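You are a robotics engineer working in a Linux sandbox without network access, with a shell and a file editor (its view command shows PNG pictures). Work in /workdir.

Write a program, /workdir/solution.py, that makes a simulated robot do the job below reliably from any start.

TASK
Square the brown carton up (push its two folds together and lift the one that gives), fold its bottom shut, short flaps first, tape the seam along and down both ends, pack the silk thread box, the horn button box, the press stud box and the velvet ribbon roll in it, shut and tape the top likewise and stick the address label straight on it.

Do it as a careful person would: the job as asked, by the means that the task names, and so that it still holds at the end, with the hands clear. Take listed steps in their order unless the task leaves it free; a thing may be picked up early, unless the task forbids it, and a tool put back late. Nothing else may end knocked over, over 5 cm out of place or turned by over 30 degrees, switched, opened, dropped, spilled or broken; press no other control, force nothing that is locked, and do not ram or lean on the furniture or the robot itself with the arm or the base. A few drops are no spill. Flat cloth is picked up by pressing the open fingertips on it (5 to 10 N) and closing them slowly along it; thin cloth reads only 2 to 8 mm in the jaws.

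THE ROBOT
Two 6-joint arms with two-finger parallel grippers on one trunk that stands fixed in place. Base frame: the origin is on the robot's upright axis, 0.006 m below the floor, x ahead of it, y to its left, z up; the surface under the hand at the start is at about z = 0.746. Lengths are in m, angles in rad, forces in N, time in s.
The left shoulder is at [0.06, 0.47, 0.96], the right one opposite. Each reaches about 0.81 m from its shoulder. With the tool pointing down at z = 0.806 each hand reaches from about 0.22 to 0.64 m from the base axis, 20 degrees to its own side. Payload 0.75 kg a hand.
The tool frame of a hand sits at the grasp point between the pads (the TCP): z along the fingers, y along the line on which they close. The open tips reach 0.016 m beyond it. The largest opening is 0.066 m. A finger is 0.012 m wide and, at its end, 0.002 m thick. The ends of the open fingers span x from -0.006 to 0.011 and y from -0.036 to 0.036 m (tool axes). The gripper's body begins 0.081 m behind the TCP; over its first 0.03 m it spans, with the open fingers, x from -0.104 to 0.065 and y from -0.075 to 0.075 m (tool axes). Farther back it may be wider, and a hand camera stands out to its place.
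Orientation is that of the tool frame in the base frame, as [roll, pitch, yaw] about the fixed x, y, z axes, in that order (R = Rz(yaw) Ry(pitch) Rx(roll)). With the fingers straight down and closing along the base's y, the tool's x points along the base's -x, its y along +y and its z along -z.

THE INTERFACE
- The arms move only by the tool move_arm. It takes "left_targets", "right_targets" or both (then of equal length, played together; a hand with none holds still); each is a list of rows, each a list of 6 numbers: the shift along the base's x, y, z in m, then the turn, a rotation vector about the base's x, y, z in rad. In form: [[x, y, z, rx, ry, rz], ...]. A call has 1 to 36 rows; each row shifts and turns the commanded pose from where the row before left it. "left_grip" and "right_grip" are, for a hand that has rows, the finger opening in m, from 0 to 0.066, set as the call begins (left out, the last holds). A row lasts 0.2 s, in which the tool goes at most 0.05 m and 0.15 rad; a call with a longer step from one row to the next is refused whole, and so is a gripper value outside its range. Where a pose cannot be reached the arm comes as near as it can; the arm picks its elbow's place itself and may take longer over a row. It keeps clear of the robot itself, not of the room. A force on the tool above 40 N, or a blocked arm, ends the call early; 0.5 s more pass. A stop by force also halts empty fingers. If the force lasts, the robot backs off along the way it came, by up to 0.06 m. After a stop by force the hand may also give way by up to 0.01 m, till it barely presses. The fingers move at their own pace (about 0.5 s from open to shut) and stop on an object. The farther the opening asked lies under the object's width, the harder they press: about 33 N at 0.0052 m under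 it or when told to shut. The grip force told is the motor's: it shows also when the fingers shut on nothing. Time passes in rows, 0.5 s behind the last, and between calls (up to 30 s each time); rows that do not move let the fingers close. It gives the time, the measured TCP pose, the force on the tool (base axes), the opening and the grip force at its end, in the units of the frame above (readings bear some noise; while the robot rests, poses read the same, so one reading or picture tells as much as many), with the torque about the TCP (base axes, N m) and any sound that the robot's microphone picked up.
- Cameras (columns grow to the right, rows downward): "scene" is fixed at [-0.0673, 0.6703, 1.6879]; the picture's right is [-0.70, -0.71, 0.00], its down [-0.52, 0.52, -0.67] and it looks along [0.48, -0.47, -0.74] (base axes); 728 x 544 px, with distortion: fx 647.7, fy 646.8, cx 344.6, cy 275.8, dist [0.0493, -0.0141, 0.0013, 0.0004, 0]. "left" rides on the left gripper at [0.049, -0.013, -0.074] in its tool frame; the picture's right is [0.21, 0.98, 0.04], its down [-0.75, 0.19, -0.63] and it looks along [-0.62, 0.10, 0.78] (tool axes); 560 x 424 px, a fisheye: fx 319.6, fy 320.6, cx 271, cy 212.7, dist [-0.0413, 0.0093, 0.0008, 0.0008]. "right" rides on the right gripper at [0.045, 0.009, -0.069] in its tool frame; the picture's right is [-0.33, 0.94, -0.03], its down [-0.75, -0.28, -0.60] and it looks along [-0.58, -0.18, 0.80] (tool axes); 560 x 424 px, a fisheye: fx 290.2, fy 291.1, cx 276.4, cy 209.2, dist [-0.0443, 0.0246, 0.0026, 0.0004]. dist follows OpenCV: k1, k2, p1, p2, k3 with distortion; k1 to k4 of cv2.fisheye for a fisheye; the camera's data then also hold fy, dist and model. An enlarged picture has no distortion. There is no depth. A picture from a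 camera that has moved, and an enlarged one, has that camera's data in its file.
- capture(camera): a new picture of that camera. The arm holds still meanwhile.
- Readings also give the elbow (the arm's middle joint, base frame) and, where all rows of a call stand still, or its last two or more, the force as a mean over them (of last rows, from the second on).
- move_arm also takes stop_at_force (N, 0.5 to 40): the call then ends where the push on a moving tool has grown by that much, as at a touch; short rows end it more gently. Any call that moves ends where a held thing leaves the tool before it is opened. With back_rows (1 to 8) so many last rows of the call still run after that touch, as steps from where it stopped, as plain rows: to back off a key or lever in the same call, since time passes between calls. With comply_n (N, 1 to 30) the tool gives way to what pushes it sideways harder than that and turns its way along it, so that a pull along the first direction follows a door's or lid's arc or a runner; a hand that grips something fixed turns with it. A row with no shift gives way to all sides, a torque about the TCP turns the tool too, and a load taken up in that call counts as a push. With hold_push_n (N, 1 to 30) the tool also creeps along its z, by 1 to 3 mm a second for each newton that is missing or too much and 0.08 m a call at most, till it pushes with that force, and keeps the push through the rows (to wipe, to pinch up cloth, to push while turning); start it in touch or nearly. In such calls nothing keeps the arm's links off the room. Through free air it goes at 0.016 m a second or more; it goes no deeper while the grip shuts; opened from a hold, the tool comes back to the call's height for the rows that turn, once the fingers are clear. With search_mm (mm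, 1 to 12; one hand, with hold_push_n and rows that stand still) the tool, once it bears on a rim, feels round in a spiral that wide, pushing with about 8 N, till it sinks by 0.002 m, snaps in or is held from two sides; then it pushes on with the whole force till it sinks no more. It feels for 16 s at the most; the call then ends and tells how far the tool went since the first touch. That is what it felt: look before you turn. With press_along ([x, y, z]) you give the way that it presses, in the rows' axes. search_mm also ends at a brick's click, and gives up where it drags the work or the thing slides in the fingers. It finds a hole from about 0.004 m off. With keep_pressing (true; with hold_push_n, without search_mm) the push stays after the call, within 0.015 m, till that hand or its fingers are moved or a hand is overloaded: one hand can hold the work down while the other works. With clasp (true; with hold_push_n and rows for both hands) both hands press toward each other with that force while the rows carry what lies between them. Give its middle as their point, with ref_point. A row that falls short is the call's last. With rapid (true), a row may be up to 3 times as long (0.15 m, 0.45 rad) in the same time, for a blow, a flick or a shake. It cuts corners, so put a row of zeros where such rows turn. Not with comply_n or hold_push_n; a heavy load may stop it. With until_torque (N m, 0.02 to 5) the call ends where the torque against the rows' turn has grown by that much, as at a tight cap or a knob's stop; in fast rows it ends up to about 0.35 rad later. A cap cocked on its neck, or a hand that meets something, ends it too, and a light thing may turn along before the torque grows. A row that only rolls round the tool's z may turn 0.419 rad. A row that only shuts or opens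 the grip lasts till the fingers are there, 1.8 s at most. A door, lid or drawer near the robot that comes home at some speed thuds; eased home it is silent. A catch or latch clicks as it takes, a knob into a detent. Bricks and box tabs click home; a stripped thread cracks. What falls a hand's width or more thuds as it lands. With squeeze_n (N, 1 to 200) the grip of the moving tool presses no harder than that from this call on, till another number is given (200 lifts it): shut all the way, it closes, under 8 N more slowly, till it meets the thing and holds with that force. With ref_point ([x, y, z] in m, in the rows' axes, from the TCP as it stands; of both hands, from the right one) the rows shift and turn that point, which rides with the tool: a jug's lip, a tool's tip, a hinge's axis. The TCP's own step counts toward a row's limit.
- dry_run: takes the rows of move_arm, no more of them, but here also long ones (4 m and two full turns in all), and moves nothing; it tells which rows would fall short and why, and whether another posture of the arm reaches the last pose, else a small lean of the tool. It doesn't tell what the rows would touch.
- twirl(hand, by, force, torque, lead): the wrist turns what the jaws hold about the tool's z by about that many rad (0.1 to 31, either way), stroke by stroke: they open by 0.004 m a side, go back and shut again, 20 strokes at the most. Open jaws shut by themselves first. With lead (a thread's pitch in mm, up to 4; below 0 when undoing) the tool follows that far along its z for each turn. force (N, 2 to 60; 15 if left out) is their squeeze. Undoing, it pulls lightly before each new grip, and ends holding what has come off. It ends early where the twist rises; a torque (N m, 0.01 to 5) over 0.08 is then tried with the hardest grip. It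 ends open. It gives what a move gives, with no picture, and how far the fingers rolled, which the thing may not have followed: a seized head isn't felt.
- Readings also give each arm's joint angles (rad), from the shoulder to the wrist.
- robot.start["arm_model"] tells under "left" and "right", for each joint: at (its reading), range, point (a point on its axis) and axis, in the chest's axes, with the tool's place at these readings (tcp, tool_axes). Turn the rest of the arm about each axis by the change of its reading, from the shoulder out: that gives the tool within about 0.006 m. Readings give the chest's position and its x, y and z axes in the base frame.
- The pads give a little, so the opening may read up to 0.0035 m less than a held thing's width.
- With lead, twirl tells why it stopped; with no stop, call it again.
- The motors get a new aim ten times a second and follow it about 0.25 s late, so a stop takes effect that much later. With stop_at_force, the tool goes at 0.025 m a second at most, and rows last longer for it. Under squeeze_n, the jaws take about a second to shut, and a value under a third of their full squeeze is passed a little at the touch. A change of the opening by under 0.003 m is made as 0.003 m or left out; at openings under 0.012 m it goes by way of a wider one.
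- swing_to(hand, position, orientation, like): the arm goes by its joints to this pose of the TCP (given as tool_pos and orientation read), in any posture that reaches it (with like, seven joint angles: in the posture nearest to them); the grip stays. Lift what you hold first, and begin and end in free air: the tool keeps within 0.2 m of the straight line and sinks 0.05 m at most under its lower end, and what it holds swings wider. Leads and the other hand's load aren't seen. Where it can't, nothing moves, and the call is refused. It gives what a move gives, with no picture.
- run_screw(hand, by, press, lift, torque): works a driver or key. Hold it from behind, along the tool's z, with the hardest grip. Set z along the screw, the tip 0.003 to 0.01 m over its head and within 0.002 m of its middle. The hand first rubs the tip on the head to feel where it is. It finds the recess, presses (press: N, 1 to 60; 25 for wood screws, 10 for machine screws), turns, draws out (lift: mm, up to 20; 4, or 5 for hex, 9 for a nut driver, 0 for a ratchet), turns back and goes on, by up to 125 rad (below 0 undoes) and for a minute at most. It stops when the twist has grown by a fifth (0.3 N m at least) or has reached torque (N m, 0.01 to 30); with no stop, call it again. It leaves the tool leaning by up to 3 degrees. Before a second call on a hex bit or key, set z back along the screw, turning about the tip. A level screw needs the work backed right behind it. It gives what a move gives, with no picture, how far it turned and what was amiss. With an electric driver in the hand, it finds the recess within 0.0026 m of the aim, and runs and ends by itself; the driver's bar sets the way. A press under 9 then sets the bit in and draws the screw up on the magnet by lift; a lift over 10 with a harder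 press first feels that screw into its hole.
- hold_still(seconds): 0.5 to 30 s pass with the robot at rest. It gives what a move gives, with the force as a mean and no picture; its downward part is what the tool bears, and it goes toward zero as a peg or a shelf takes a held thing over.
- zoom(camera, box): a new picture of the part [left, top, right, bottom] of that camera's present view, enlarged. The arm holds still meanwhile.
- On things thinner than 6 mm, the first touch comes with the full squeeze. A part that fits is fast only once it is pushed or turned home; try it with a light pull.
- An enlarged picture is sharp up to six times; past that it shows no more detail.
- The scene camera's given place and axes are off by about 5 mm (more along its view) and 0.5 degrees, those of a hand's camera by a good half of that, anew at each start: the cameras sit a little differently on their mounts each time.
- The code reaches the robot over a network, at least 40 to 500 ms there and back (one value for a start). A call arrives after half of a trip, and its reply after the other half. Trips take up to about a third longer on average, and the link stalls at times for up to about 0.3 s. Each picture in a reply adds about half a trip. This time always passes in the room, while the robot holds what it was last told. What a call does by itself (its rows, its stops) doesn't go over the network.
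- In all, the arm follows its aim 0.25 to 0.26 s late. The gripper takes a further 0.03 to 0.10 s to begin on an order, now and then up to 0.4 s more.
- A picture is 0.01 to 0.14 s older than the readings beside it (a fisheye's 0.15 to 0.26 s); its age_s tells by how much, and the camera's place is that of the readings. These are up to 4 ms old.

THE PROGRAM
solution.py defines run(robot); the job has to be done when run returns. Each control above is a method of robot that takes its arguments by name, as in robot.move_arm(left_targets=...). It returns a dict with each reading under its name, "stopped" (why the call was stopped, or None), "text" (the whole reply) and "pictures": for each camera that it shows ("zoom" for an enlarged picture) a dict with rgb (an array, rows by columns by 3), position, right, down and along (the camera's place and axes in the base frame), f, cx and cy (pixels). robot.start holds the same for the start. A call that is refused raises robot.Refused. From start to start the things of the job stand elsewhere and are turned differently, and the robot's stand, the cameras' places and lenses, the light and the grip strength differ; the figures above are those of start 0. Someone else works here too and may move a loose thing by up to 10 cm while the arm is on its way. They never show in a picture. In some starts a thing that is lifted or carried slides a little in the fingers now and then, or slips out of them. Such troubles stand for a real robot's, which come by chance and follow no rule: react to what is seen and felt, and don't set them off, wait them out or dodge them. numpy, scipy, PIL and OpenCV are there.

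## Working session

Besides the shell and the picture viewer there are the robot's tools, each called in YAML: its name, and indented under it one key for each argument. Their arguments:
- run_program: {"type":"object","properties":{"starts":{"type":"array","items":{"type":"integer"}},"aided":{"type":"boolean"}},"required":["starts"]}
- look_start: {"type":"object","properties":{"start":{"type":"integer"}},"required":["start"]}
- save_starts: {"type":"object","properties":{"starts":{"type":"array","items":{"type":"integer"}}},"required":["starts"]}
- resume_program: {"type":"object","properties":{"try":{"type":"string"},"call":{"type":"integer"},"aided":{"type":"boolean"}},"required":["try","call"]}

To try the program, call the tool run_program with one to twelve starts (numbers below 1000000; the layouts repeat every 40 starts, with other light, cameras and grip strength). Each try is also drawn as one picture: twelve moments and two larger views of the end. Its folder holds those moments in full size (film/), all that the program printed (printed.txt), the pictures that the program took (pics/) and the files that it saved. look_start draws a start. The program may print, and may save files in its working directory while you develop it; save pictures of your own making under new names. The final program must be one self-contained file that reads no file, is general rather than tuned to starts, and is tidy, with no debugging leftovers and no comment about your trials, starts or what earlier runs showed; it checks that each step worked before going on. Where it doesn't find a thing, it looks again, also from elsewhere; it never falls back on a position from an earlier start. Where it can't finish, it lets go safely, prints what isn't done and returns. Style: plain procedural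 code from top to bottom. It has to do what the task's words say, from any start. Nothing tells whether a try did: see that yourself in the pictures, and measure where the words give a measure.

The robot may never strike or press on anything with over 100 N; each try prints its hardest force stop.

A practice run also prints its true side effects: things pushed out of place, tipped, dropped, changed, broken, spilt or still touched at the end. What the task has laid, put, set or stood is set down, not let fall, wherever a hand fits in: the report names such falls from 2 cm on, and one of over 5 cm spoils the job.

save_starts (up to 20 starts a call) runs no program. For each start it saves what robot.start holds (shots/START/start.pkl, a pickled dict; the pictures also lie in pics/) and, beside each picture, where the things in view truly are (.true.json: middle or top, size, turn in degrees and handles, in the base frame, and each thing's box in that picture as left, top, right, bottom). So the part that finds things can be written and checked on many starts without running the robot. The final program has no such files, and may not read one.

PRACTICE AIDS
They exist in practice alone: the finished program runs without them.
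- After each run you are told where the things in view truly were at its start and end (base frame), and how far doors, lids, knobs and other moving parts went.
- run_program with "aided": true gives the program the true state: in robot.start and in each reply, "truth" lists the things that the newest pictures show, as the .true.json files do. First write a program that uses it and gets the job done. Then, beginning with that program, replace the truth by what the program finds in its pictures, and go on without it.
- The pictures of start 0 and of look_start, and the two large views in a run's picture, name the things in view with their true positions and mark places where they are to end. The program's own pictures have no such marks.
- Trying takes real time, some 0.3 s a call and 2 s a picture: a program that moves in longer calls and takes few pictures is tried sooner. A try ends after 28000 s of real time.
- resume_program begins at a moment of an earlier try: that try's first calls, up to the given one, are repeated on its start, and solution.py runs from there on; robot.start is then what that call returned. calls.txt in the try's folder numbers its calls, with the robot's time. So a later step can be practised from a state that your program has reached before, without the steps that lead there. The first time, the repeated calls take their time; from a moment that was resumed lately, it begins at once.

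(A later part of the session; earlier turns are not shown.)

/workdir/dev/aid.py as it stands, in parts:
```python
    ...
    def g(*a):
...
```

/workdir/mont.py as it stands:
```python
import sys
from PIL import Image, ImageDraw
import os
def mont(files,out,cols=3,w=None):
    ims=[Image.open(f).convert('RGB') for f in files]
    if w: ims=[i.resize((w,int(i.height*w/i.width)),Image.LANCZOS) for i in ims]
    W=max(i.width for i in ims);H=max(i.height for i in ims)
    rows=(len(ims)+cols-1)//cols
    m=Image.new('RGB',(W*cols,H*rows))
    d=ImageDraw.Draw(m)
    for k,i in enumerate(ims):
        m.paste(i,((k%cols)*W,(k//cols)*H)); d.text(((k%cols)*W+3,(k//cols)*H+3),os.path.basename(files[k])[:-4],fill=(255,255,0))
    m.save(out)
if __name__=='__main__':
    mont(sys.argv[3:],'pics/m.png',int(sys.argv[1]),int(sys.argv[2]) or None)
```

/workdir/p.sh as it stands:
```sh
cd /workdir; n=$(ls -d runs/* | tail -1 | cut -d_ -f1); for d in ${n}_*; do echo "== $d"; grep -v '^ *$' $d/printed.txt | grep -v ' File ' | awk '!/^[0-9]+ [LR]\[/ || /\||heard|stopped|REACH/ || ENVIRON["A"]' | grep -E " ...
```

```bash
cd /workdir; cat > g.sh <<'EOF'
# sh g.sh RUN_startN  [from to]   events only, or all calls in a range
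cd /workdir; f=runs/$(echo $1 | sed 's/_/_start/')/printed.txt
if [ -n "$2" ]; then grep -v '^ *$' $f | awk -v a=$2 -v b=$3 '$1~/^[0-9]+$/{n=$1} n>=a&&n<=b'; else grep -v '^ *$' $f | grep -vE 'TIGHT.*: [0-9]' | grep -E '^[^0-9]|stopped|REACH|thud|snap|force|left the' | sed -E 's/\|.*//' | grep -E "${G:-.}"; fi | sed -E 's/ [BFLR][BT]=(89|90)//g; s/ +/ /g; s/\[ /[/g; s/W90 //; s/ t90//; s/ g0.0//g; s/ [01]d//g' | cut -c1-${C:-170}
EOF
for s in 8 12 17; do echo == $s; sh g.sh 092_$s | head -32; done
```

```text
== 8
STAGE survey at 0
 board q0.73/1084 19s 
 gun q0.81/113 [1,0,0] 0 
 label q0.72/103 [1,-3,1] 
 good q0.58/161 silk [4,-24,-1] -1 [0,0,0] t 0 
 good q0.81/163 horn [2,-3,0] 0 [0,0,0] t 0 
 good q0.79/166 press [2,-2,0] 0 [0,-1,0] t 0 
 good q0.59/90 velve [2,-2,0] 0 [-1,-1,3] t 0 
 flat q0.72/262 [1,-2,0] 
 y q0.72/262 board [-9,1,-2] zero [-9,-8,-1,34,46,-48] [17,-1,-3,-50,38,-36] 24s 
STAGE square at 101
 flat q0.73/262 [1,-2,0] 
 good q0.80/156 silk [1,1,-1] 0 [1,0,1] t 0 
 good q0.78/189 silk [1,0,-1] 0 [0,0,1] t 0 
 flat q0.65/215 [1,-1,0] 
Trouble: stopped in row 15 (left hand): the force on the tool passed its limit at 40 N (the readings are from after the stop); the commanded pose is now the measured one
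135 L[379 -40 760] e[0 0 0] F[4 -4 0] R[497 -391 762] e[0 0 0] F[-5 -2 0] stopped in row 15 (left hand): the force on the tool passed its limit at 40 N (the readings are 
 flat q0.66/215 [0,-1,0] 
 flat q0.65/228 [1,-1,0] 
Trouble: stopped in row 14 (left hand): the force on the tool passed its limit at 40 N (the readings are from after the stop); the commanded pose is now the measured one
155 L[372 -51 760] e[0 0 0] F[0 0 3] R[503 -396 762] e[0 0 0] F[-5 -2 0] stopped in row 14 (left hand): the force on the tool passed its limit at 40 N (the readings are f
 flat q0.63/228 [1,-2,0] 
Trouble: there is no room to reach the right fold
 flat q0.63/232 [1,-2,0] 
Trouble: there is no room to reach the right fold
GAVE UP square
END 181 304
== 12
STAGE survey at 0
 board q0.71/944 18s 
 gun q0.79/74 [-2,8,0] -1 
Trouble: the address label can't be found
 board q0.68/951 15s 
 gun q0.79/73 [-2,9,0] -1 
Trouble: the address label can't be found
 board q0.72/949 17s 
 gun q0.55/195 [-2,0,-1] -2 
Trouble: the address label can't be found
 board q0.68/950 16s 
 gun q0.55/190 [-2,1,-1] -2 
Trouble: the address label can't be found
GAVE UP survey
END 412 892
== 17
STAGE survey at 0
 board q0.75/1012 19s 
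 gun q0.68/228 [1,0,-2] 1 
 label q0.65/54 [-2,-2,0] 
 good q0.76/147 silk [0,-1,2] 0 [-1,0,0] t 0 
 good q0.77/123 horn [1,-2,3] 0 [-1,-1,-1] t 0 
 good q0.69/81 press [0,-1,0] -1 [1,0,0] t 0 
 good q0.72/95 velve [1,-2,0] 0 [2,2,-1] t 0 
 flat q0.75/309 [-1,-2,-1] 
 y q0.75/309 board [1,1,-1] zero [4,1,-3,-5,0,-44] [12,-1,-3,-32,-9,-18] 23s 
STAGE square at 100
 flat q0.76/310 [0,-2,-1] 
 good q0.77/148 silk [0,-1,2] 0 [-1,-1,0] t 0 
 flat q0.77/259 [-1,-1,0] 
Trouble: stopped in row 9 (left hand): the force on the tool passed its limit at 49 N (the readings are from after the stop); the commanded pose is now the measured one
131 L[398 42 953] e[0 0 0] F[-5 4 1] R[472 -127 899] e[0 0 0] F[-4 -5 0] stopped in row 9 (left hand): the force on the tool passed its limit at 49 N (the readings are fr
Trouble: the flat carton can't be found
Trouble: the flat carton can't be found
Trouble: the flat carton can't be found
GAVE UP square
END 212 376
```

```bash
cd /workdir && sh g.sh 092_8 131 136; sh g.sh 092_17 124 132; sh g.sh 092_5 | sed -E 's/ \(the readings.*//' | cut -c1-130 | grep -v '^ good' | head -100
```

```text
132 L[371 -23 781] e[1 -1 3] F[-6 8 3] R[499 -396 778] e[0 1 1] F[2 -1 3] 
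133 L[373 -26 760] e[3 -4 11] F[-7 12 12] R[500 -395 759] e[1 1 9] F[-4 -3 16] 
134 L[371 -24 760] e[1 -2 2] F[2 -3 -4] R[496 -396 760] e[-3 0 -1] F[2 0 -4] 
Trouble: stopped in row 15 (left hand): the force on the tool passed its limit at 40 N (the readings are from after the stop); the commanded pose is now the measured one
135 L[379 -40 760] e[0 0 0] F[4 -4 0] R[497 -391 762] e[0 0 0] F[-5 -2 0] stopped in row 15 (left hand): the force on the tool passed its limit at 40 N (the readings are 
136 R[497 -393 761] e[0 -1 0] F[-4 -2 0] g16.0 | W2 c[471,-127,761] y-72 t0 
124 L[389 67 777] e[0 0 3] F[-4 5 2] R[521 -304 773] e[-1 1 -1] F[1 0 2] 
125 L[393 62 759] e[4 -5 13] F[-7 7 15] R[525 -303 758] e[3 3 12] F[-11 -4 19] 
126 L[390 65 760] e[1 -2 4] F[3 -3 -4] R[521 -304 760] e[0 1 -1] F[8 1 -5] 
127 L[400 49 759] e[4 12 3] F[-14 26 15] R[521 -297 760] e[17 -32 0] 4d F[16 -20 -4] | W2 c[484,-37,758] y-71 t0 
128 L[392 58 802] e[-1 7 -5] F[3 -2 -6] R[502 -230 874] e[4 -6 1] F[0 -4 -5] | W62 c[478,-25,780] y-69 t11 
129 L[393 56 954] e[2 4 3] F[-2 6 -3] R[463 -76 891] e[7 -9 -4] F[-6 -12 -2] | W135 c[455,44,856] y-62 t70 
Trouble: stopped in row 9 (left hand): the force on the tool passed its limit at 49 N (the readings are from after the stop); the commanded pose is now the measured one
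131 L[398 42 953] e[0 0 0] F[-5 4 1] R[472 -127 899] e[0 0 0] F[-4 -5 0] stopped in row 9 (left hand): the force on the tool passed its limit at 49 N (the readings are fr
132 R[472 -127 898] e[0 0 0] F[-3 -4 0] g16.0 | W110 c[459,36,859] y-62 t74 
STAGE survey at 0
 board q0.72/1083 19s 
 gun q0.79/107 [0,0,0] 0 
 label q0.68/108 [0,0,0] 
 flat q0.76/189 [0,0,0] 
 y q0.76/189 board [1,1,-2] zero [-22,2,2,71,-11,31] [8,-4,1,-25,-2,-1] 23s 
STAGE square at 98
 flat q0.76/189 [0,0,0] 
 flat q0.70/248 [1,0,0] 
Trouble: stopped in row 15 (left hand): the force on the tool passed its limit at 40 N
112 L[385 68 748] e[0 0 0] F[3 -3 1] R[492 -287 746] e[0 0 0] F[-3 -3 2] stopped in row 15 (left hand): the force on the tool pass
 flat q0.70/251 [0,0,0] 
 flat q0.79/292 [0,0,0] 
 lying q0.60/950 [0,-1,0] 2 
STAGE stand at 146
 lying q0.59/955 [0,-1,0] 2 
STAGE brace at 160
 carton q0.61/1003 [0,-1] 1 at [8,-4] -1 sh 1 fl -2(1) -0 3 -0 
STAGE seal1 at 174
 carton q0.60/1029 [0,-1] 2 at [11,-6] 0 sh 1 fl -2(1) 28 3 -0 
 carton q0.58/984 [1,0] 1 at [9,1] -1 sh -2 fl -4(-1) 54 1 54 
 carton q0.49/775 [0,1] 2 at [11,2] 0 sh 1 fl 87(90) 101(90) 87(90) 109(90) 
 gun q0.85/116 [0,0,0] 0 
 roller q0.67/93 [-1,0,0] [4,0,1] slip [-1,2,0] 
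268 R[503 -294 1155] e[0 0 -8] F[-8 0 -10] g22.1 heard: snap 
 carton q0.50/938 [1,1] 2 at [14,-1] 0 sh 1 fl 78(90) 90 73(90) 79(90) 
 tape 34 30 30 41 42 40 68 67 69 68 68 70 71 73 48 46 47 
STAGE turn at 288
 carton q0.49/925 [1,1] 1 at [14,-1] 0 sh 1 fl 78(90) 91 73(90) 77(90) 
STAGE open at 312
 carton q0.60/1081 [1,-1] 1 at [-18,10] 3 sh -1 fl 2 -0 -0 16 
 carton q0.56/1114 [1,0] 2 at [-23,17] 3 sh 0 fl 2 -25 -1 -34 
 carton q0.61/1063 [1,1] 2 at [-25,14] 0 sh 0 fl -32 -25 -34 -35 
STAGE silk at 342
 carton q0.61/1064 [1,1] 2 at [-25,14] 0 sh 0 fl -32 -25 -33 -35 
STAGE horn at 380
 carton q0.61/1064 [1,1] 1 at [-26,14] 1 sh 0 fl -32 -26 -33 -35 
STAGE press at 415
 carton q0.59/1055 [1,0] 1 at [-26,14] 0 sh 0 fl -32 -26 -33 -34 
STAGE velvet at 450
 carton q0.59/1064 [1,1] 1 at [-26,14] 0 sh 0 fl -32 -25 -33 -34 
STAGE seal2 at 483
 carton q0.59/1088 [1,0] 1 at [-26,14] 0 sh 0 fl -33 -25 -33 -34 
 carton q0.60/994 [1,1] 2 at [-24,12] 0 sh 0 fl -31 63 -33 64 
 carton q0.60/730 [1,-1] 1 at [-17,15] 2 sh -1 fl 87(90) 101(90) 87(90) 108(90) 
 gun q0.85/116 [0,-1,0] 0 
 roller q0.63/93 [1,0,0] [0,-1,1] slip [-1,1,0] 
566 R[225 65 971] e[0 -4 -3] 2d F[2 -12 0] g21.8 heard: snap 
Trouble: the tape doesn't take
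 carton q0.54/910 [1,0] 2 at [-54,109] 8 sh -1 fl 89 91 89 84(90) 
 carton q0.56/724 [2,-2] 3 at [-51,98] 8 sh -2 fl 92 92 87(90) 89 
 gun q0.68/160 [0,0,0] 0 
 roller q0.70/105 [3,0,0] [-1,-1,0] slip [0,2,0] 
636 R[241 54 1016] e[2 -2 0] F[1 -10 -1] g25.0 heard: snap 
Trouble: the tape doesn't take
Trouble: a hand fell short
653 R[618 -594 1313] e[0 0 0] F[10 -6 -1] g21.8 REACH right hand out of reach, approached as far as the arm can: row 5 (row 5: the
Trouble: a hand fell short
654 R[618 -595 1312] e[0 0 0] F[4 0 -5] g21.8 REACH right hand out of reach, approached as far as the arm can: row 1 (row 1: the a
 carton q0.58/784 [1,0] 2 at [-80,183] 15 sh 0 fl 90 92 88 93(90) 
 carton q0.61/639 [2,-2] 2 at [-77,174] 15 sh -1 fl 91 92 88 94(90) 
Trouble: the tape gun can't be found
Trouble: stopped in row 6 (right hand): the force on the tool passed its limit at 40 N
692 R[588 -419 861] e[0 0 0] F[0 1 3] g65.9 stopped in row 6 (right hand): the force on the tool passed its limit at 40 N
Trouble: stopped in row 6 (right hand): the force on the tool passed its limit at 42 N
696 R[579 -420 848] e[0 0 0] F[-3 1 5] g65.9 stopped in row 6 (right hand): the force on the tool passed its limit at 42 N
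 carton q0.57/858 [1,0] 2 at [-77,172] 14 sh 0 fl 90 92 89 83(90) 
 carton q0.57/695 [2,-2] 2 at [-74,162] 14 sh -1 fl 92 90 86(90) 97(90) 
Trouble: the tape gun can't be found
Trouble: stopped in row 1 (right hand): the force on the tool passed its limit at 46 N
735 R[586 -418 852] e[0 0 0] F[-1 0 2] g65.9 stopped in row 1 (right hand): the force on the tool passed its limit at 46 N
Trouble: stopped in row 6 (right hand): the force on the tool passed its limit at 43 N
739 R[577 -421 849] e[0 0 0] F[-3 1 5] g65.9 stopped in row 6 (right hand): the force on the tool passed its limit at 43 N
GAVE UP seal2
END 742 1772
```

```bash
cd /workdir && sh g.sh 092_5 233 268 | sed -E 's/ FT=.//' | grep -v '^2[0-9]* L' ; sh g.sh 092_5 547 578; sh g.sh 092_5 108 112;  sh g.sh 092_5 126 138
```

```text
233 R[525 -326 1057] e[-1 1 -5] F[1 0 0] g21.8 
 roller q0.67/93 [-1,0,0] [4,0,1] slip [-1,2,0] 
237 R[512 -305 1048] e[1 1 -7] F[10 0 -4] g21.8 
238 R[510 -305 1054] e[-1 1 -1] F[10 1 -2] g21.8 
239 R[500 -291 1055] e[1 -3 -3] F[10 -1 -3] g21.8 | W91 c[340,-221,873] y-55 t89 
240 R[498 -289 1056] e[2 -5 -2] 2d F[11 0 -2] g21.8 
241 R[496 -286 1056] e[2 -6 -2] 3d F[11 -1 -2] g21.8 
242 R[495 -284 1056] e[3 -6 -2] 3d F[11 -2 -2] g21.8 | W91 c[339,-221,873] y-56 t89 
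243 R[493 -281 1056] e[3 -7 -3] 3d F[10 -2 -2] g21.8 heard: rip | W91 c[339,-220,873] y-56 t89 
244 R[487 -274 1079] e[2 -7 -5] 4d F[4 -3 -9] g22.1 heard: rip | W91 c[336,-218,874] y-56 t89 
245 R[493 -276 1113] e[1 1 -8] F[9 2 -1] g21.8 | W91 c[340,-221,872] y-56 
246 R[453 -222 1108] e[1 -2 14] 2d F[4 0 8] g21.8 heard: rip, rip, rip | W91 c[342,-223,871] y-56 
256 R[371 -98 1106] e[5 -3 11] 2d F[0 -8 3] g21.8 heard: rip, rip, rip, rip 
257 R[324 -30 1096] e[4 -2 7] 2d F[0 -9 2] g21.8 heard: rip, rip 
258 R[260 58 1040] e[0 0 -6] F[0 -13 -5] g21.8 
259 R[263 55 1005] e[0 0 -6] F[-1 3 0] g21.8 
260 R[264 53 1010] e[1 -2 -1] F[0 8 -5] g21.8 
261 R[272 40 1019] e[-4 3 -2] F[-2 14 -5] g21.8 | W91 c[343,-223,872] y-56 
262 R[272 38 1020] e[-5 5 -3] F[-2 16 -6] g21.8 
263 R[273 36 1021] e[-7 6 -3] 2d F[-3 16 -5] g21.8 heard: rip 
264 R[274 33 977] e[-8 6 0] 2d F[-3 6 -1] g22.1 heard: rip | W91 c[343,-224,872] y-56 
265 R[308 -15 1026] e[-7 5 -1] F[-2 13 -3] g22.1 | W91 c[344,-224,872] y-55 
266 R[321 -35 1041] e[-11 9 4] 3d F[-4 15 2] g22.1 
267 R[331 -51 1049] e[-13 11 9] 3d F[-4 14 4] g22.1 | W91 c[344,-225,872] y-55 
268 R[503 -294 1155] e[0 0 -8] F[-8 0 -10] g22.1 heard: snap 
547 R[487 -291 974] e[-1 -3 -9] 2d F[10 2 -5] g21.8 
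548 R[488 -288 984] e[0 0 1] F[7 1 -5] g21.8 
549 R[476 -274 984] e[1 -4 -1] F[9 1 -5] g21.8 
550 R[474 -272 985] e[1 -5 -1] 2d F[10 -1 -5] g21.8 
551 R[473 -270 985] e[2 -6 -1] 2d F[11 -2 -5] g21.8 
552 R[471 -268 986] e[3 -7 -1] 3d F[10 -1 -4] g21.8 
553 R[469 -266 985] e[3 -8 -2] 3d F[11 -1 -5] g21.8 heard: rip 
554 R[464 -259 1005] e[3 -9 -7] 3d F[4 -3 -9] g22.4 heard: rip 
555 R[468 -262 1041] e[0 -1 -8] F[9 3 -3] g21.8 heard: rip 
556 R[433 -217 1014] e[7 -13 -8] 6d F[13 -2 -5] g25.6 heard: rip | W91 c[430,-108,798] y-54 
557 L[331 -99 857] e[1 -4 -14] F[3 -3 1] g65.6 | W91 c[410,-80,798] y-52 
558 L[323 -65 880] e[-1 2 -32] F[4 -7 -4] g65.6 | W91 c[389,-47,798] y-52 
559 L[323 -63 876] e[0 2 -4] F[-2 2 2] g65.6 
561 L[397 -89 879] e[0 2 1] F[-11 9 -1] | W91 c[388,-47,798] y-52 
562 L[398 -93 854] e[1 -2 13] F[-1 1 10] | W91 c[389,-47,797] y-52 
563 L[401 -97 855] e[3 -7 13] 4d F[-1 5 23] | W91 c[389,-48,797] y-52 
564 R[339 -86 1027] e[2 -3 5] 3d F[0 -7 3] g25.3 | W91 c[390,-48,797] y-52 
565 R[289 -20 1016] e[0 -3 0] F[0 -9 0] g25.0 
566 R[225 65 971] e[0 -4 -3] 2d F[2 -12 0] g21.8 heard: snap 
567 R[227 65 945] e[-1 0 6] 4d F[-3 4 8] g23.0 heard: rip 
568 R[230 67 942] e[2 2 3] 2d F[0 -9 8] g24.3 | W91 c[390,-49,797] y-52 
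569 R[229 64 936] e[1 -1 -2] 2d F[0 7 7] g25.0 
570 R[240 45 944] e[-1 -2 -4] F[-2 11 -1] g25.0 
571 R[241 42 945] e[-2 -2 -5] F[-2 12 -2] g25.0 
572 R[244 39 946] e[-1 -2 -6] 2d F[-1 11 -3] g25.0 
573 R[247 35 947] e[-1 -2 -7] 2d F[-1 10 -2] g25.0 
574 R[249 32 947] e[-1 -2 -8] 2d F[-1 11 -3] g25.0 
575 R[250 29 949] e[-2 -2 -8] 2d F[-1 12 -4] g25.0 
576 R[253 25 951] e[-2 -3 -8] 2d F[-2 10 -3] g24.6 
577 R[256 23 952] e[-2 -2 -8] 2d F[-1 11 -3] g24.3 
578 R[259 19 954] e[-1 -3 -8] 2d F[-2 11 -5] g24.0 
Trouble: the tape doesn't take
109 L[375 86 767] e[1 0 4] F[-5 6 2] R[491 -292 763] e[0 0 1] F[1 -1 2] 
110 L[379 81 747] e[4 -4 13] F[-9 11 17] R[494 -292 745] e[2 1 11] F[-15 -6 21] 
111 L[377 83 748] e[2 -3 3] F[5 -4 -3] R[492 -293 746] e[1 0 -1] F[6 2 -5] 
Trouble: stopped in row 15 (left hand): the force on the tool passed its limit at 40 N (the readings are from after the stop); the commanded pose is now the measured one
112 L[385 68 748] e[0 0 0] F[3 -3 1] R[492 -287 746] e[0 0 0] F[-3 -3 2] stopped in row 15 (left hand): the force on the tool passed its limit at 40 N (the readings are f
130 L[367 76 765] e[0 -1 2] F[-5 5 4] R[480 -301 762] e[0 0 -1] F[3 0 4] 
131 L[370 71 748] e[4 -6 13] 2d F[-10 11 18] R[485 -301 748] e[4 1 13] F[-14 -5 19] 
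132 L[368 74 748] e[1 -3 3] F[5 -5 -3] R[480 -302 749] e[-1 0 0] F[7 2 -5] 
133 L[378 57 749] e[4 10 4] F[-16 28 18] R[479 -293 749] e[14 -27 0] 3d F[14 -19 -3] | W2 c[457,-33,747] y-73 t0 
134 L[370 66 788] e[0 5 -8] F[6 -4 -7] R[465 -227 864] e[3 -6 1] F[0 -4 -3] | W62 c[452,-23,767] y-72 t11 
135 L[372 64 943] e[3 3 3] F[-3 6 -4] R[434 -72 878] e[7 -12 -6] 2d F[-6 -13 -4] | W135 c[434,48,844] y-64 t70 
137 L[371 64 795] e[2 1 -1] F[1 -1 3] R[444 -136 896] e[-1 -2 2] F[-4 -3 -4] | W104 c[457,-17,774] y-69 t15 
138 L[364 90 791] e[0 -1 -2] F[6 -6 -4] | W92 c[457,-19,747] y-68 t0 
```

```bash
cd /workdir && ls runs/092_start12/v* | head -5; ls runs/092_start17/v* runs/092_start17/film; grep -E '^653' runs/092_start5/printed.txt | cut -c60-330; sh g.sh 092_5 648 653 | cut -c1-120; python3 mont.py 1 1300 $(ls runs/092_start12/v*gun* | head -1) $(ls runs/092_start12/v*label* | head -1) runs/092_start5/v281_carton.jpg $(ls runs/092_start17/v*flat* | sed -n 3p)
```

```text
runs/092_start12/v008_board.jpg
runs/092_start12/v080_gun.jpg
runs/092_start12/v099_label.jpg
runs/092_start12/v099_y.jpg
runs/092_start12/v113_board.jpg
runs/092_start17/v008_board.jpg
runs/092_start17/v076_gun.jpg
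runs/092_start17/v080_label.jpg
runs/092_start17/v084_good.jpg
runs/092_start17/v088_good.jpg
runs/092_start17/v092_good.jpg
runs/092_start17/v096_good.jpg
runs/092_start17/v100_flat.jpg
runs/092_start17/v100_y.jpg
runs/092_start17/v104_flat.jpg
runs/092_start17/v109_good.jpg
runs/092_start17/v123_flat.jpg
runs/092_start17/v156_flat.jpg
runs/092_start17/v181_flat.jpg
runs/092_start17/v206_flat.jpg

runs/092_start17/film:
00_0s.png
01_37s.png
02_58s.png
03_83s.png
04_106s.png
05_133s.png
06_155s.png
07_198s.png
08_233s.png
09_277s.png
10_323s.png
11_376s.png
right hand out of reach, approached as far as the arm can: row 5 (row 5: the arm can't take that pose from this posture; short by 0.018 m and 0.052 rad) 
648 R[204 91 952] e[-1 -3 -9] 2d F[-2 14 -4] g24.6 
649 R[206 89 954] e[-1 -2 -9] 2d F[-2 13 -3] g24.3 
Trouble: the tape doesn't take
650 R[209 86 955] e[0 -3 -10] 2d F[-2 13 -5] g24.0 
651 R[151 74 997] e[-2 -3 -12] 3d F[1 0 -9] g21.8 
Trouble: a hand fell short
653 R[618 -594 1313] e[0 0 0] F[10 -6 -1] g21.8 REACH right hand out of reach, approached as far as the arm can: row 5 (
Trouble: a hand fell shortTraceback (most recent call last):
  File "/workdir/mont.py", line 15, in <module>
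    mont(sys.argv[3:],'pics/m.png',int(sys.argv[1]),int(sys.argv[2]) or None)
    ~~~~^^^^^^^^^^^^^^^^^^^^^^^^^^^^^^^^^^^^^^^^^^^^^^^^^^^^^^^^^^^^^^^^^^^^^
  File "/workdir/mont.py", line 5, in mont
    ims=[Image.open(f).convert('RGB') for f in files]
         ~~~~~~~~~~^^^
    fp = builtins.open(filename, "rb")
FileNotFoundError: [Errno 2] No such file or directory: 'runs/092_start5/v281_carton.jpg'
```

View /workdir/pics/m.png

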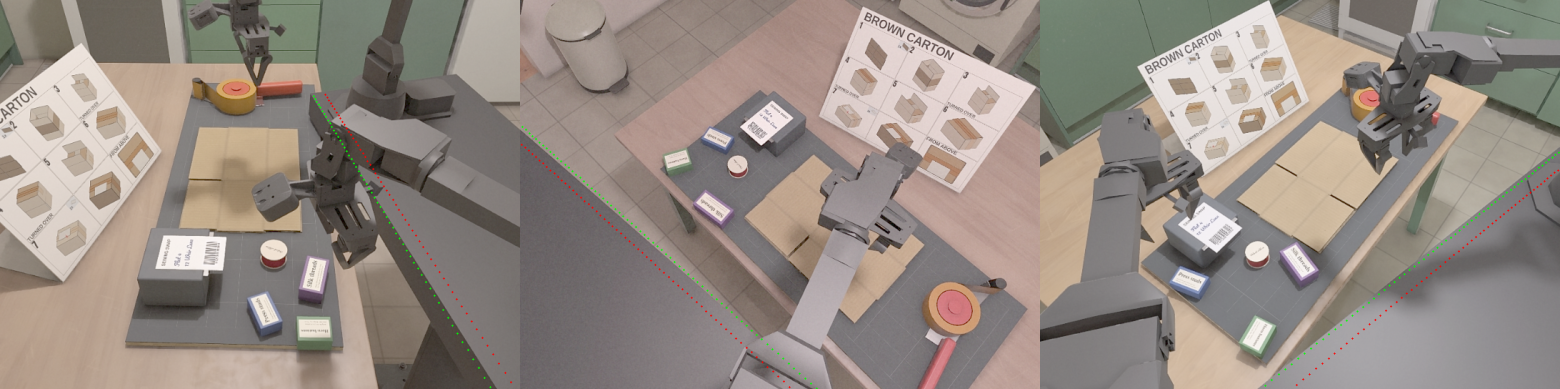

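```bash
cd /workdir && python3 mont.py 1 1200 runs/092_start12/v080_gun.jpg runs/092_start12/v099_label.jpg $(ls runs/092_start5/v2[78]*_carton.jpg | head -1) runs/092_start17/v123_flat.jpg
```

```text
(no output)
```

View /workdir/pics/m.png

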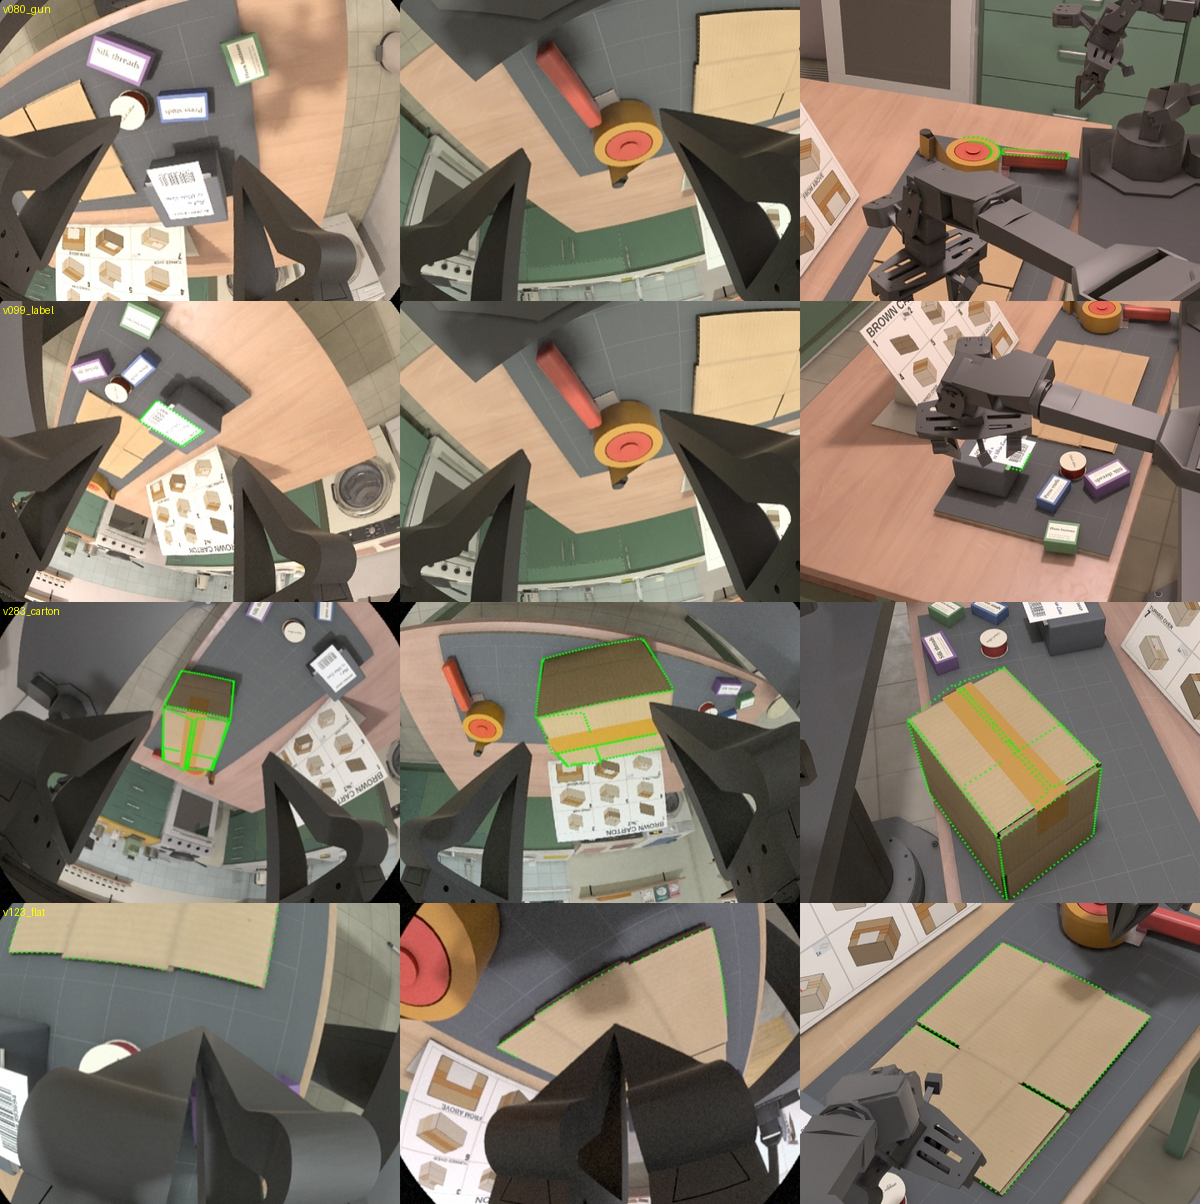

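```bash
cd /workdir; wc -l src/*.py; cat /tmp/cov.txt | cut -c1-220; cat src/1_arm.py
```

```text
  269 src/1_arm.py
  209 src/2_room.py
   66 src/3_things.py
  510 src/4_sight.py
  845 src/5_job.py
 1899 total
0: [square] the carton's left fold is out of reach; 
1: [square] set the velvet ribbon roll down; 
2: [square] move the left hand: -3; [turn] turn the carton over; 
3: [stand] stand the carton up; 
4: [silk] set the silk thread box down; 
5: 
6: [square] set the velvet ribbon roll down; 
7: 
8: 
9: 
10: [velvet] move the left hand: -3; 
11: [square] set the silk thread box down; 
12: 
13: [square] the carton's left fold is out of reach; 
14: [square] the carton's left fold is out of reach; 
15: [silk] set the silk thread box down; 
16: [silk] set the silk thread box down; 
17: 
18: 
19: 
100: [481,-221,737] 10; [square] the carton's left fold is out of reach; 
101: [458,-99,747] 13; [square] move the left hand: -5; [press] move the right hand: -3; 
102: [459,-185,742] -10; 
103: [424,-307,752] -6; [silk] set the silk thread box down; 
104: [491,-237,738] 10; 
105: [518,-287,746] 4; [square] set the silk thread box down; 
106: [424,-240,745] 14; [square] set the velvet ribbon roll down; 
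107: [462,-197,750] 4; 
108: [485,-256,743] 11; [square] set the silk thread box down; 
109: [499,-155,742] 1; 
110: [474,-117,746] 13; 
111: [413,-255,749] -10; [silk] take the silk thread box; 
112: [486,-195,736] -12; [seal2] hold the carton down; 
113: [409,-345,748] -13; [square] set the silk thread box down; 
114: [427,-202,749] 7; 
115: [477,-181,752] 6; 
116: [492,-154,754] -10; [silk] set the silk thread box down; 
117: [434,-147,743] 11; [square] move the left hand: -15; [horn] take the horn button box; 
118: [521,-212,740] 13; [silk] set the silk thread box down; 
119: [499,-90,739] 14; 
120: [422,-227,748] 11; [square] the carton's left fold is out of reach; 
121: [442,-128,747] 4; [turn] turn the carton over; 
122: [434,-203,740] 10; [square] move the left hand: -12; 
123: [416,-255,740] 5; 
124: [500,-78,750] 9; [stand] stand the carton up; 
125: [470,-197,739] 11; 
126: [494,-370,755] -15; [square] the carton's left fold is out of reach; 
127: [415,-312,753] -13; [silk] set the silk thread box down; 
128: [462,-211,744] 5; 
129: [427,-141,753] -3; 
130: [412,-263,744] -1; 
131: [476,-190,739] 4; [square] set the silk thread box down; 
132: [483,-204,753] -11; [square] set the velvet ribbon roll down; 
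133: [476,-189,747] 14; 
134: [475,-149,751] 14; 
135: [437,-121,755] 1; 
136: [402,-344,743] -11; [square] set the silk thread box down; 
137: [446,-188,748] 11; 
138: [494,-193,754] 2; [press] move the right hand: -6; 
139: [466,-304,737] -2; 
import math
from itertools import product

import cv2
import numpy as np
from scipy import ndimage
from scipy.linalg import block_diag
from scipy.spatial.transform import Rotation

X, Y, Z = np.eye(3)
DEG = np.pi / 180
SIDES = ("left", "right")
SHOULDER = {"left": np.array([0.06, 0.47, 0.96]), "right": np.array([0.06, -0.47, 0.96])}
MIRROR = {"left": np.array([-1, 1, 1, -1, 1, -1]), "right": np.ones(6)}
UPPER, BEND, FORE, HAND = 0.30585, 0.19595, 0.3, 0.1997
LOW = np.array([-3.0, -1.75, 0.36, -3.0, -1.78, -3.0])
HIGH = np.array([3.0, 1.21, 3.05, 3.0, 2.16, 3.0])
STIFFNESS = np.array([150, 265, 227, 60, 100, 10])
TIP = np.array([0.002, 0, 0.016])

BASE = {side: (SHOULDER[side], np.eye(3)) for side in SIDES}
ZERO = {side: np.zeros(6) for side in SIDES}
S = {}


class Trouble(Exception):
    """A step can't be done, or didn't work."""


# ---------------------------------------------------------------- geometry

def unit(v):
    v = np.asarray(v, float)
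    return v / np.linalg.norm(v)


def rot(v):
    x, y, z = v
    a = math.sqrt(x * x + y * y + z * z) + 1e-12
    k = np.array([[0, -z, y], [z, 0, -x], [-y, x, 0]]) / a
    return np.eye(3) + math.sin(a) * k + (1 - math.cos(a)) * k @ k


def rotvec(m):
    return Rotation.from_matrix(m).as_rotvec()


def frame(z, x):
    """Tool axes with the fingers along z and the camera's side toward x."""
    z = unit(z)
    x = unit(x - np.dot(x, z) * z)
    return np.column_stack([x, np.cross(z, x), z])


def spin(axis, degrees):
    return rot(axis * degrees * DEG)


def tool(tilt, heading, roll):
    """Tool axes that are tilted from straight down toward a heading; at roll 0 the camera is underneath."""
    return spin(Z, heading) @ spin(Y, 180 - tilt) @ spin(Z, roll)


def heading_of(v):
    return math.atan2(v[1], v[0]) / DEG


# ---------------------------------------------------------------- arms
# A pose is (place of the fingertips' middle, tool axes). BASE and ZERO hold where each arm truly stands
# and what its joint readings lack, as far as the cameras have shown.

def chain(q, shoulder, axes):
    """Elbow, wrist, fingertips and tool axes at these joint angles."""
    base = axes @ rot(Z * q[0])
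    elbow = shoulder + base @ rot(Y * (q[1] + BEND)) @ Z * UPPER
    arm = base @ rot(Y * (q[1] + q[2]))
    wrist = elbow + arm @ Z * FORE
    m = arm @ rot(Z * q[3]) @ rot(Y * q[4]) @ rot(Z * q[5])
    return elbow, wrist, wrist + m @ (Z * HAND + TIP), m


def forward(side, q):
    return chain(q, *BASE[side])


def as_read(side, q):
    """The pose that the robot takes the hand to have at these joint angles."""
    return chain(q - ZERO[side], SHOULDER[side], np.eye(3))[2:]


def arm_angles(wrist):
    """The first three joint angles for the wrist at a place, counted from the shoulder."""
    d = np.linalg.norm(wrist)
    e = math.acos((d * d - UPPER ** 2 - FORE ** 2) / (2 * UPPER * FORE))
    lift = math.acos(wrist[2] / d) - math.atan2(FORE * math.sin(e), UPPER + FORE * math.cos(e))
    return math.atan2(wrist[1], wrist[0]), lift - BEND, e + BEND


def within_range(side, q):
    return min((q - ZERO[side] - LOW).min(), (HIGH + ZERO[side] - q).min())


def posture(side, p, m, bend=0):
    """The joint angles that reach a pose, with the wrist bent down (1), up (-1) or either way; or None."""
    shoulder, axes = BASE[side]
    wrist = (p - m @ (Z * HAND + TIP) - shoulder) @ axes
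    if not 0.05 < np.linalg.norm(wrist) < UPPER + FORE:
        return None
    q0, q1, q2 = arm_angles(wrist)
    n = (axes @ rot(Z * q0) @ rot(Y * (q1 + q2))).T @ m
    for s in [bend] if bend else (1, -1):
        q = np.array([q0, q1, q2, math.atan2(s * n[1, 2], s * n[0, 2]),
                      s * math.atan2(math.hypot(n[0, 2], n[1, 2]), n[2, 2]), math.atan2(s * n[2, 1], -s * n[2, 0])])
        if within_range(side, q) > 0:
            return q
    return None


def next_posture(side, p, m, last):
    """The joint angles for a pose that the arm comes to from others without a jump, or None."""
    for bend in (np.sign(last[4]), -np.sign(last[4])):
        q = posture(side, p, m, bend)
        if q is not None and (np.abs(q - last).max() < 1.6 or abs(q[4]) + abs(last[4]) < 0.3 and np.abs(q - last).max() < 3):
            return q
    return None


def joints(side):
    return np.delete(np.array(S["reply"][side + "_joint angles"], float), 2) * MIRROR[side] + ZERO[side]


def pose(side):
    return forward(side, joints(side))[2:]


def aim(side):
    """Where the hand was last sent."""
    return S[side]["aim"]


def width(side):
    return S["reply"][side + "_grip_width"]


def reset_aim(side):
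    """Take up the arm from where it stopped."""
    q, drag = joints(side), np.zeros(6)
    S[side] = dict(sent=as_read(side, q + lead(side, q, drag)), aim=pose(side), q=q, drag=drag, trim=np.zeros(6), known=False)


def lead(side, q, drag):
    """By how much the joints must be led to make up for their sag and friction."""
    r = np.linalg.norm((forward(side, q)[1] - SHOULDER[side])[:2]) - 0.45
    sag = np.array([0, 24 + 62 * r, 6.3, 0, 0, 0])
    friction = np.array([3.4, 20 + 35 * r, 9 + 10 * r, 4, 5, 4])
    return (friction * drag - sag) / 1000


def pushing(side, p, m, force):
    """The pose to aim at so that the fingertips, held up at p, push with a force."""
    q = posture(side, p, m)
    if q is None:
        return p, m
    torque = np.array([(forward(side, q + d)[2] - p) @ force for d in np.eye(6) * 1e-5]) / 1e-5
    return forward(side, np.clip(q + torque / STIFFNESS, LOW + ZERO[side] + 0.001, HIGH + ZERO[side] - 0.001))[2:]


def step_between(a, b):
    return np.r_[(b[0] - b[1] @ TIP) - (a[0] - a[1] @ TIP), rotvec(b[1] @ a[1].T)]


def advance(side, arm, q):
    """Move an arm's aim on to these joint angles, and give the row that leads there."""
    drag = np.clip(arm["drag"] + (q - arm["q"]) / 0.002, -1, 1)
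    trim = arm["trim"] * np.exp(-np.abs(q - arm["q"]).max() / 0.5)
    sent = as_read(side, np.clip(q + lead(side, q, drag) + trim, LOW - 0.04 + ZERO[side], HIGH + 0.005 + ZERO[side]))
    row = step_between(arm["sent"], sent)
    arm.update(sent=sent, aim=forward(side, q)[2:], q=q, drag=drag, trim=trim)
    return row


def drive(routes, **options):
    """Take arms through lists of joint angles."""
    arms = {s: dict(S[s]) for s in routes}
    rows = {s: [] for s in routes}
    for qs in zip(*routes.values()):
        steps = {s: advance(s, arms[s], q) for s, q in zip(routes, qs)}
        parts = 1 + int(max(max(np.linalg.norm(v[:3]) / 0.049, np.linalg.norm(v[3:]) / 0.149) for v in steps.values()))
        for s in routes:
            rows[s] += [(steps[s] / parts).tolist()] * parts
    for i in range(0, max(map(len, rows.values())), 36):
        S["reply"] = S["robot"].move_arm(**{s + "_targets": rows[s][i:i + 36] for s in routes}, **options)
        if S["reply"]["stopped"] or "out of reach" in S["reply"]["text"]:
            for s in SIDES if S["reply"]["stopped"] else routes:
                reset_aim(s)
            raise Trouble(S["reply"]["stopped"] or "a hand fell short")
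    for s, arm in arms.items():
        if arm["q"][4] * joints(s)[4] < -0.01:
            arm["q"] = joints(s)
    S.update(arms)


def move(left=None, right=None, step=0.025, turn=0.12, **options):
    """Take one hand or both straight through lists of poses."""
    ways = {s: [aim(s), *way] for s, way in zip(SIDES, (left, right)) if way is not None}
    routes = {s: [S[s]["q"]] for s in ways}
    for legs in zip(*(zip(way, way[1:]) for way in ways.values())):
        legs = [(p0, m0, p - p0, rotvec(m @ m0.T)) for (p0, m0), (p, m) in legs]
        n = 1 + int(max(max(np.linalg.norm(dp) / step, np.linalg.norm(dm) / turn) for _, _, dp, dm in legs))
        for (s, (p, m, dp, dm)), k in product(zip(ways, legs), np.arange(1, n + 1) / n):
            q = next_posture(s, p + k * dp, rot(k * dm) @ m, routes[s][-1])
            if q is None:
                raise Trouble(f"the {s} hand can't reach {np.round(p + k * dp, 3)}")
            routes[s].append(q)
    drive({s: route[1:] for s, route in routes.items()}, **options)


def go(side, p, m=None, **options):
    move(**{side: [(p, aim(side)[1] if m is None else m)]}, **options)


def shift(side, by, **options):
    go(side, aim(side)[0] + by, **options)


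def grip(side, opening, **options):
    move(**{side: [aim(side)] * 3, side + "_grip": opening}, **options)
    return width(side)


def settle(*sides, within=0.0025):
    """In free air, take out what is left between the aim and the reading."""
    for _ in range(2):
        off = [s for s in sides if np.linalg.norm(aim(s)[0] - pose(s)[0]) > within]
        if not off:
            return
        for s in off:
            arm = S[s]
            arm["trim"] = np.clip(arm["trim"] + arm["q"] - joints(s), -0.08, 0.08)
            arm["q"] = joints(s)
        move(**{s: [aim(s)] for s in off})


def take_up(side):
    """Make the commanded pose of a free hand known again."""
    at, (p, m) = pose(side), as_read(side, joints(side))
    S["reply"] = S["robot"].swing_to(hand=side, position=(p - m @ TIP).tolist(),
                                     orientation=Rotation.from_matrix(m).as_euler("xyz").tolist(),
                                     like=list(S["reply"][side + "_joint angles"]))
    reset_aim(side)
    if not S["reply"]["stopped"]:
        S[side].update(sent=(p, m), aim=at, drag=np.array([0, 1, 0.6, 0, 0, 0]), known=True)


def pin(side, force):
    """Press down, and keep pressing till the hand is moved."""
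    move(**{side: [aim(side)] * 18}, hold_push_n=force, press_along=[0, 0, -1], keep_pressing=True)


def unpin(side):
    shift(side, Z * 0.03, step=0.008)
    shift(side, Z * 0.02 - aim(side)[1][:, 2] * 0.035, step=0.015)
    take_up(side)


def wait(seconds):
    while seconds > 0:
        S["reply"] = S["robot"].hold_still(seconds=float(np.clip(seconds, 0.5, 30)))
        seconds -= 30
```

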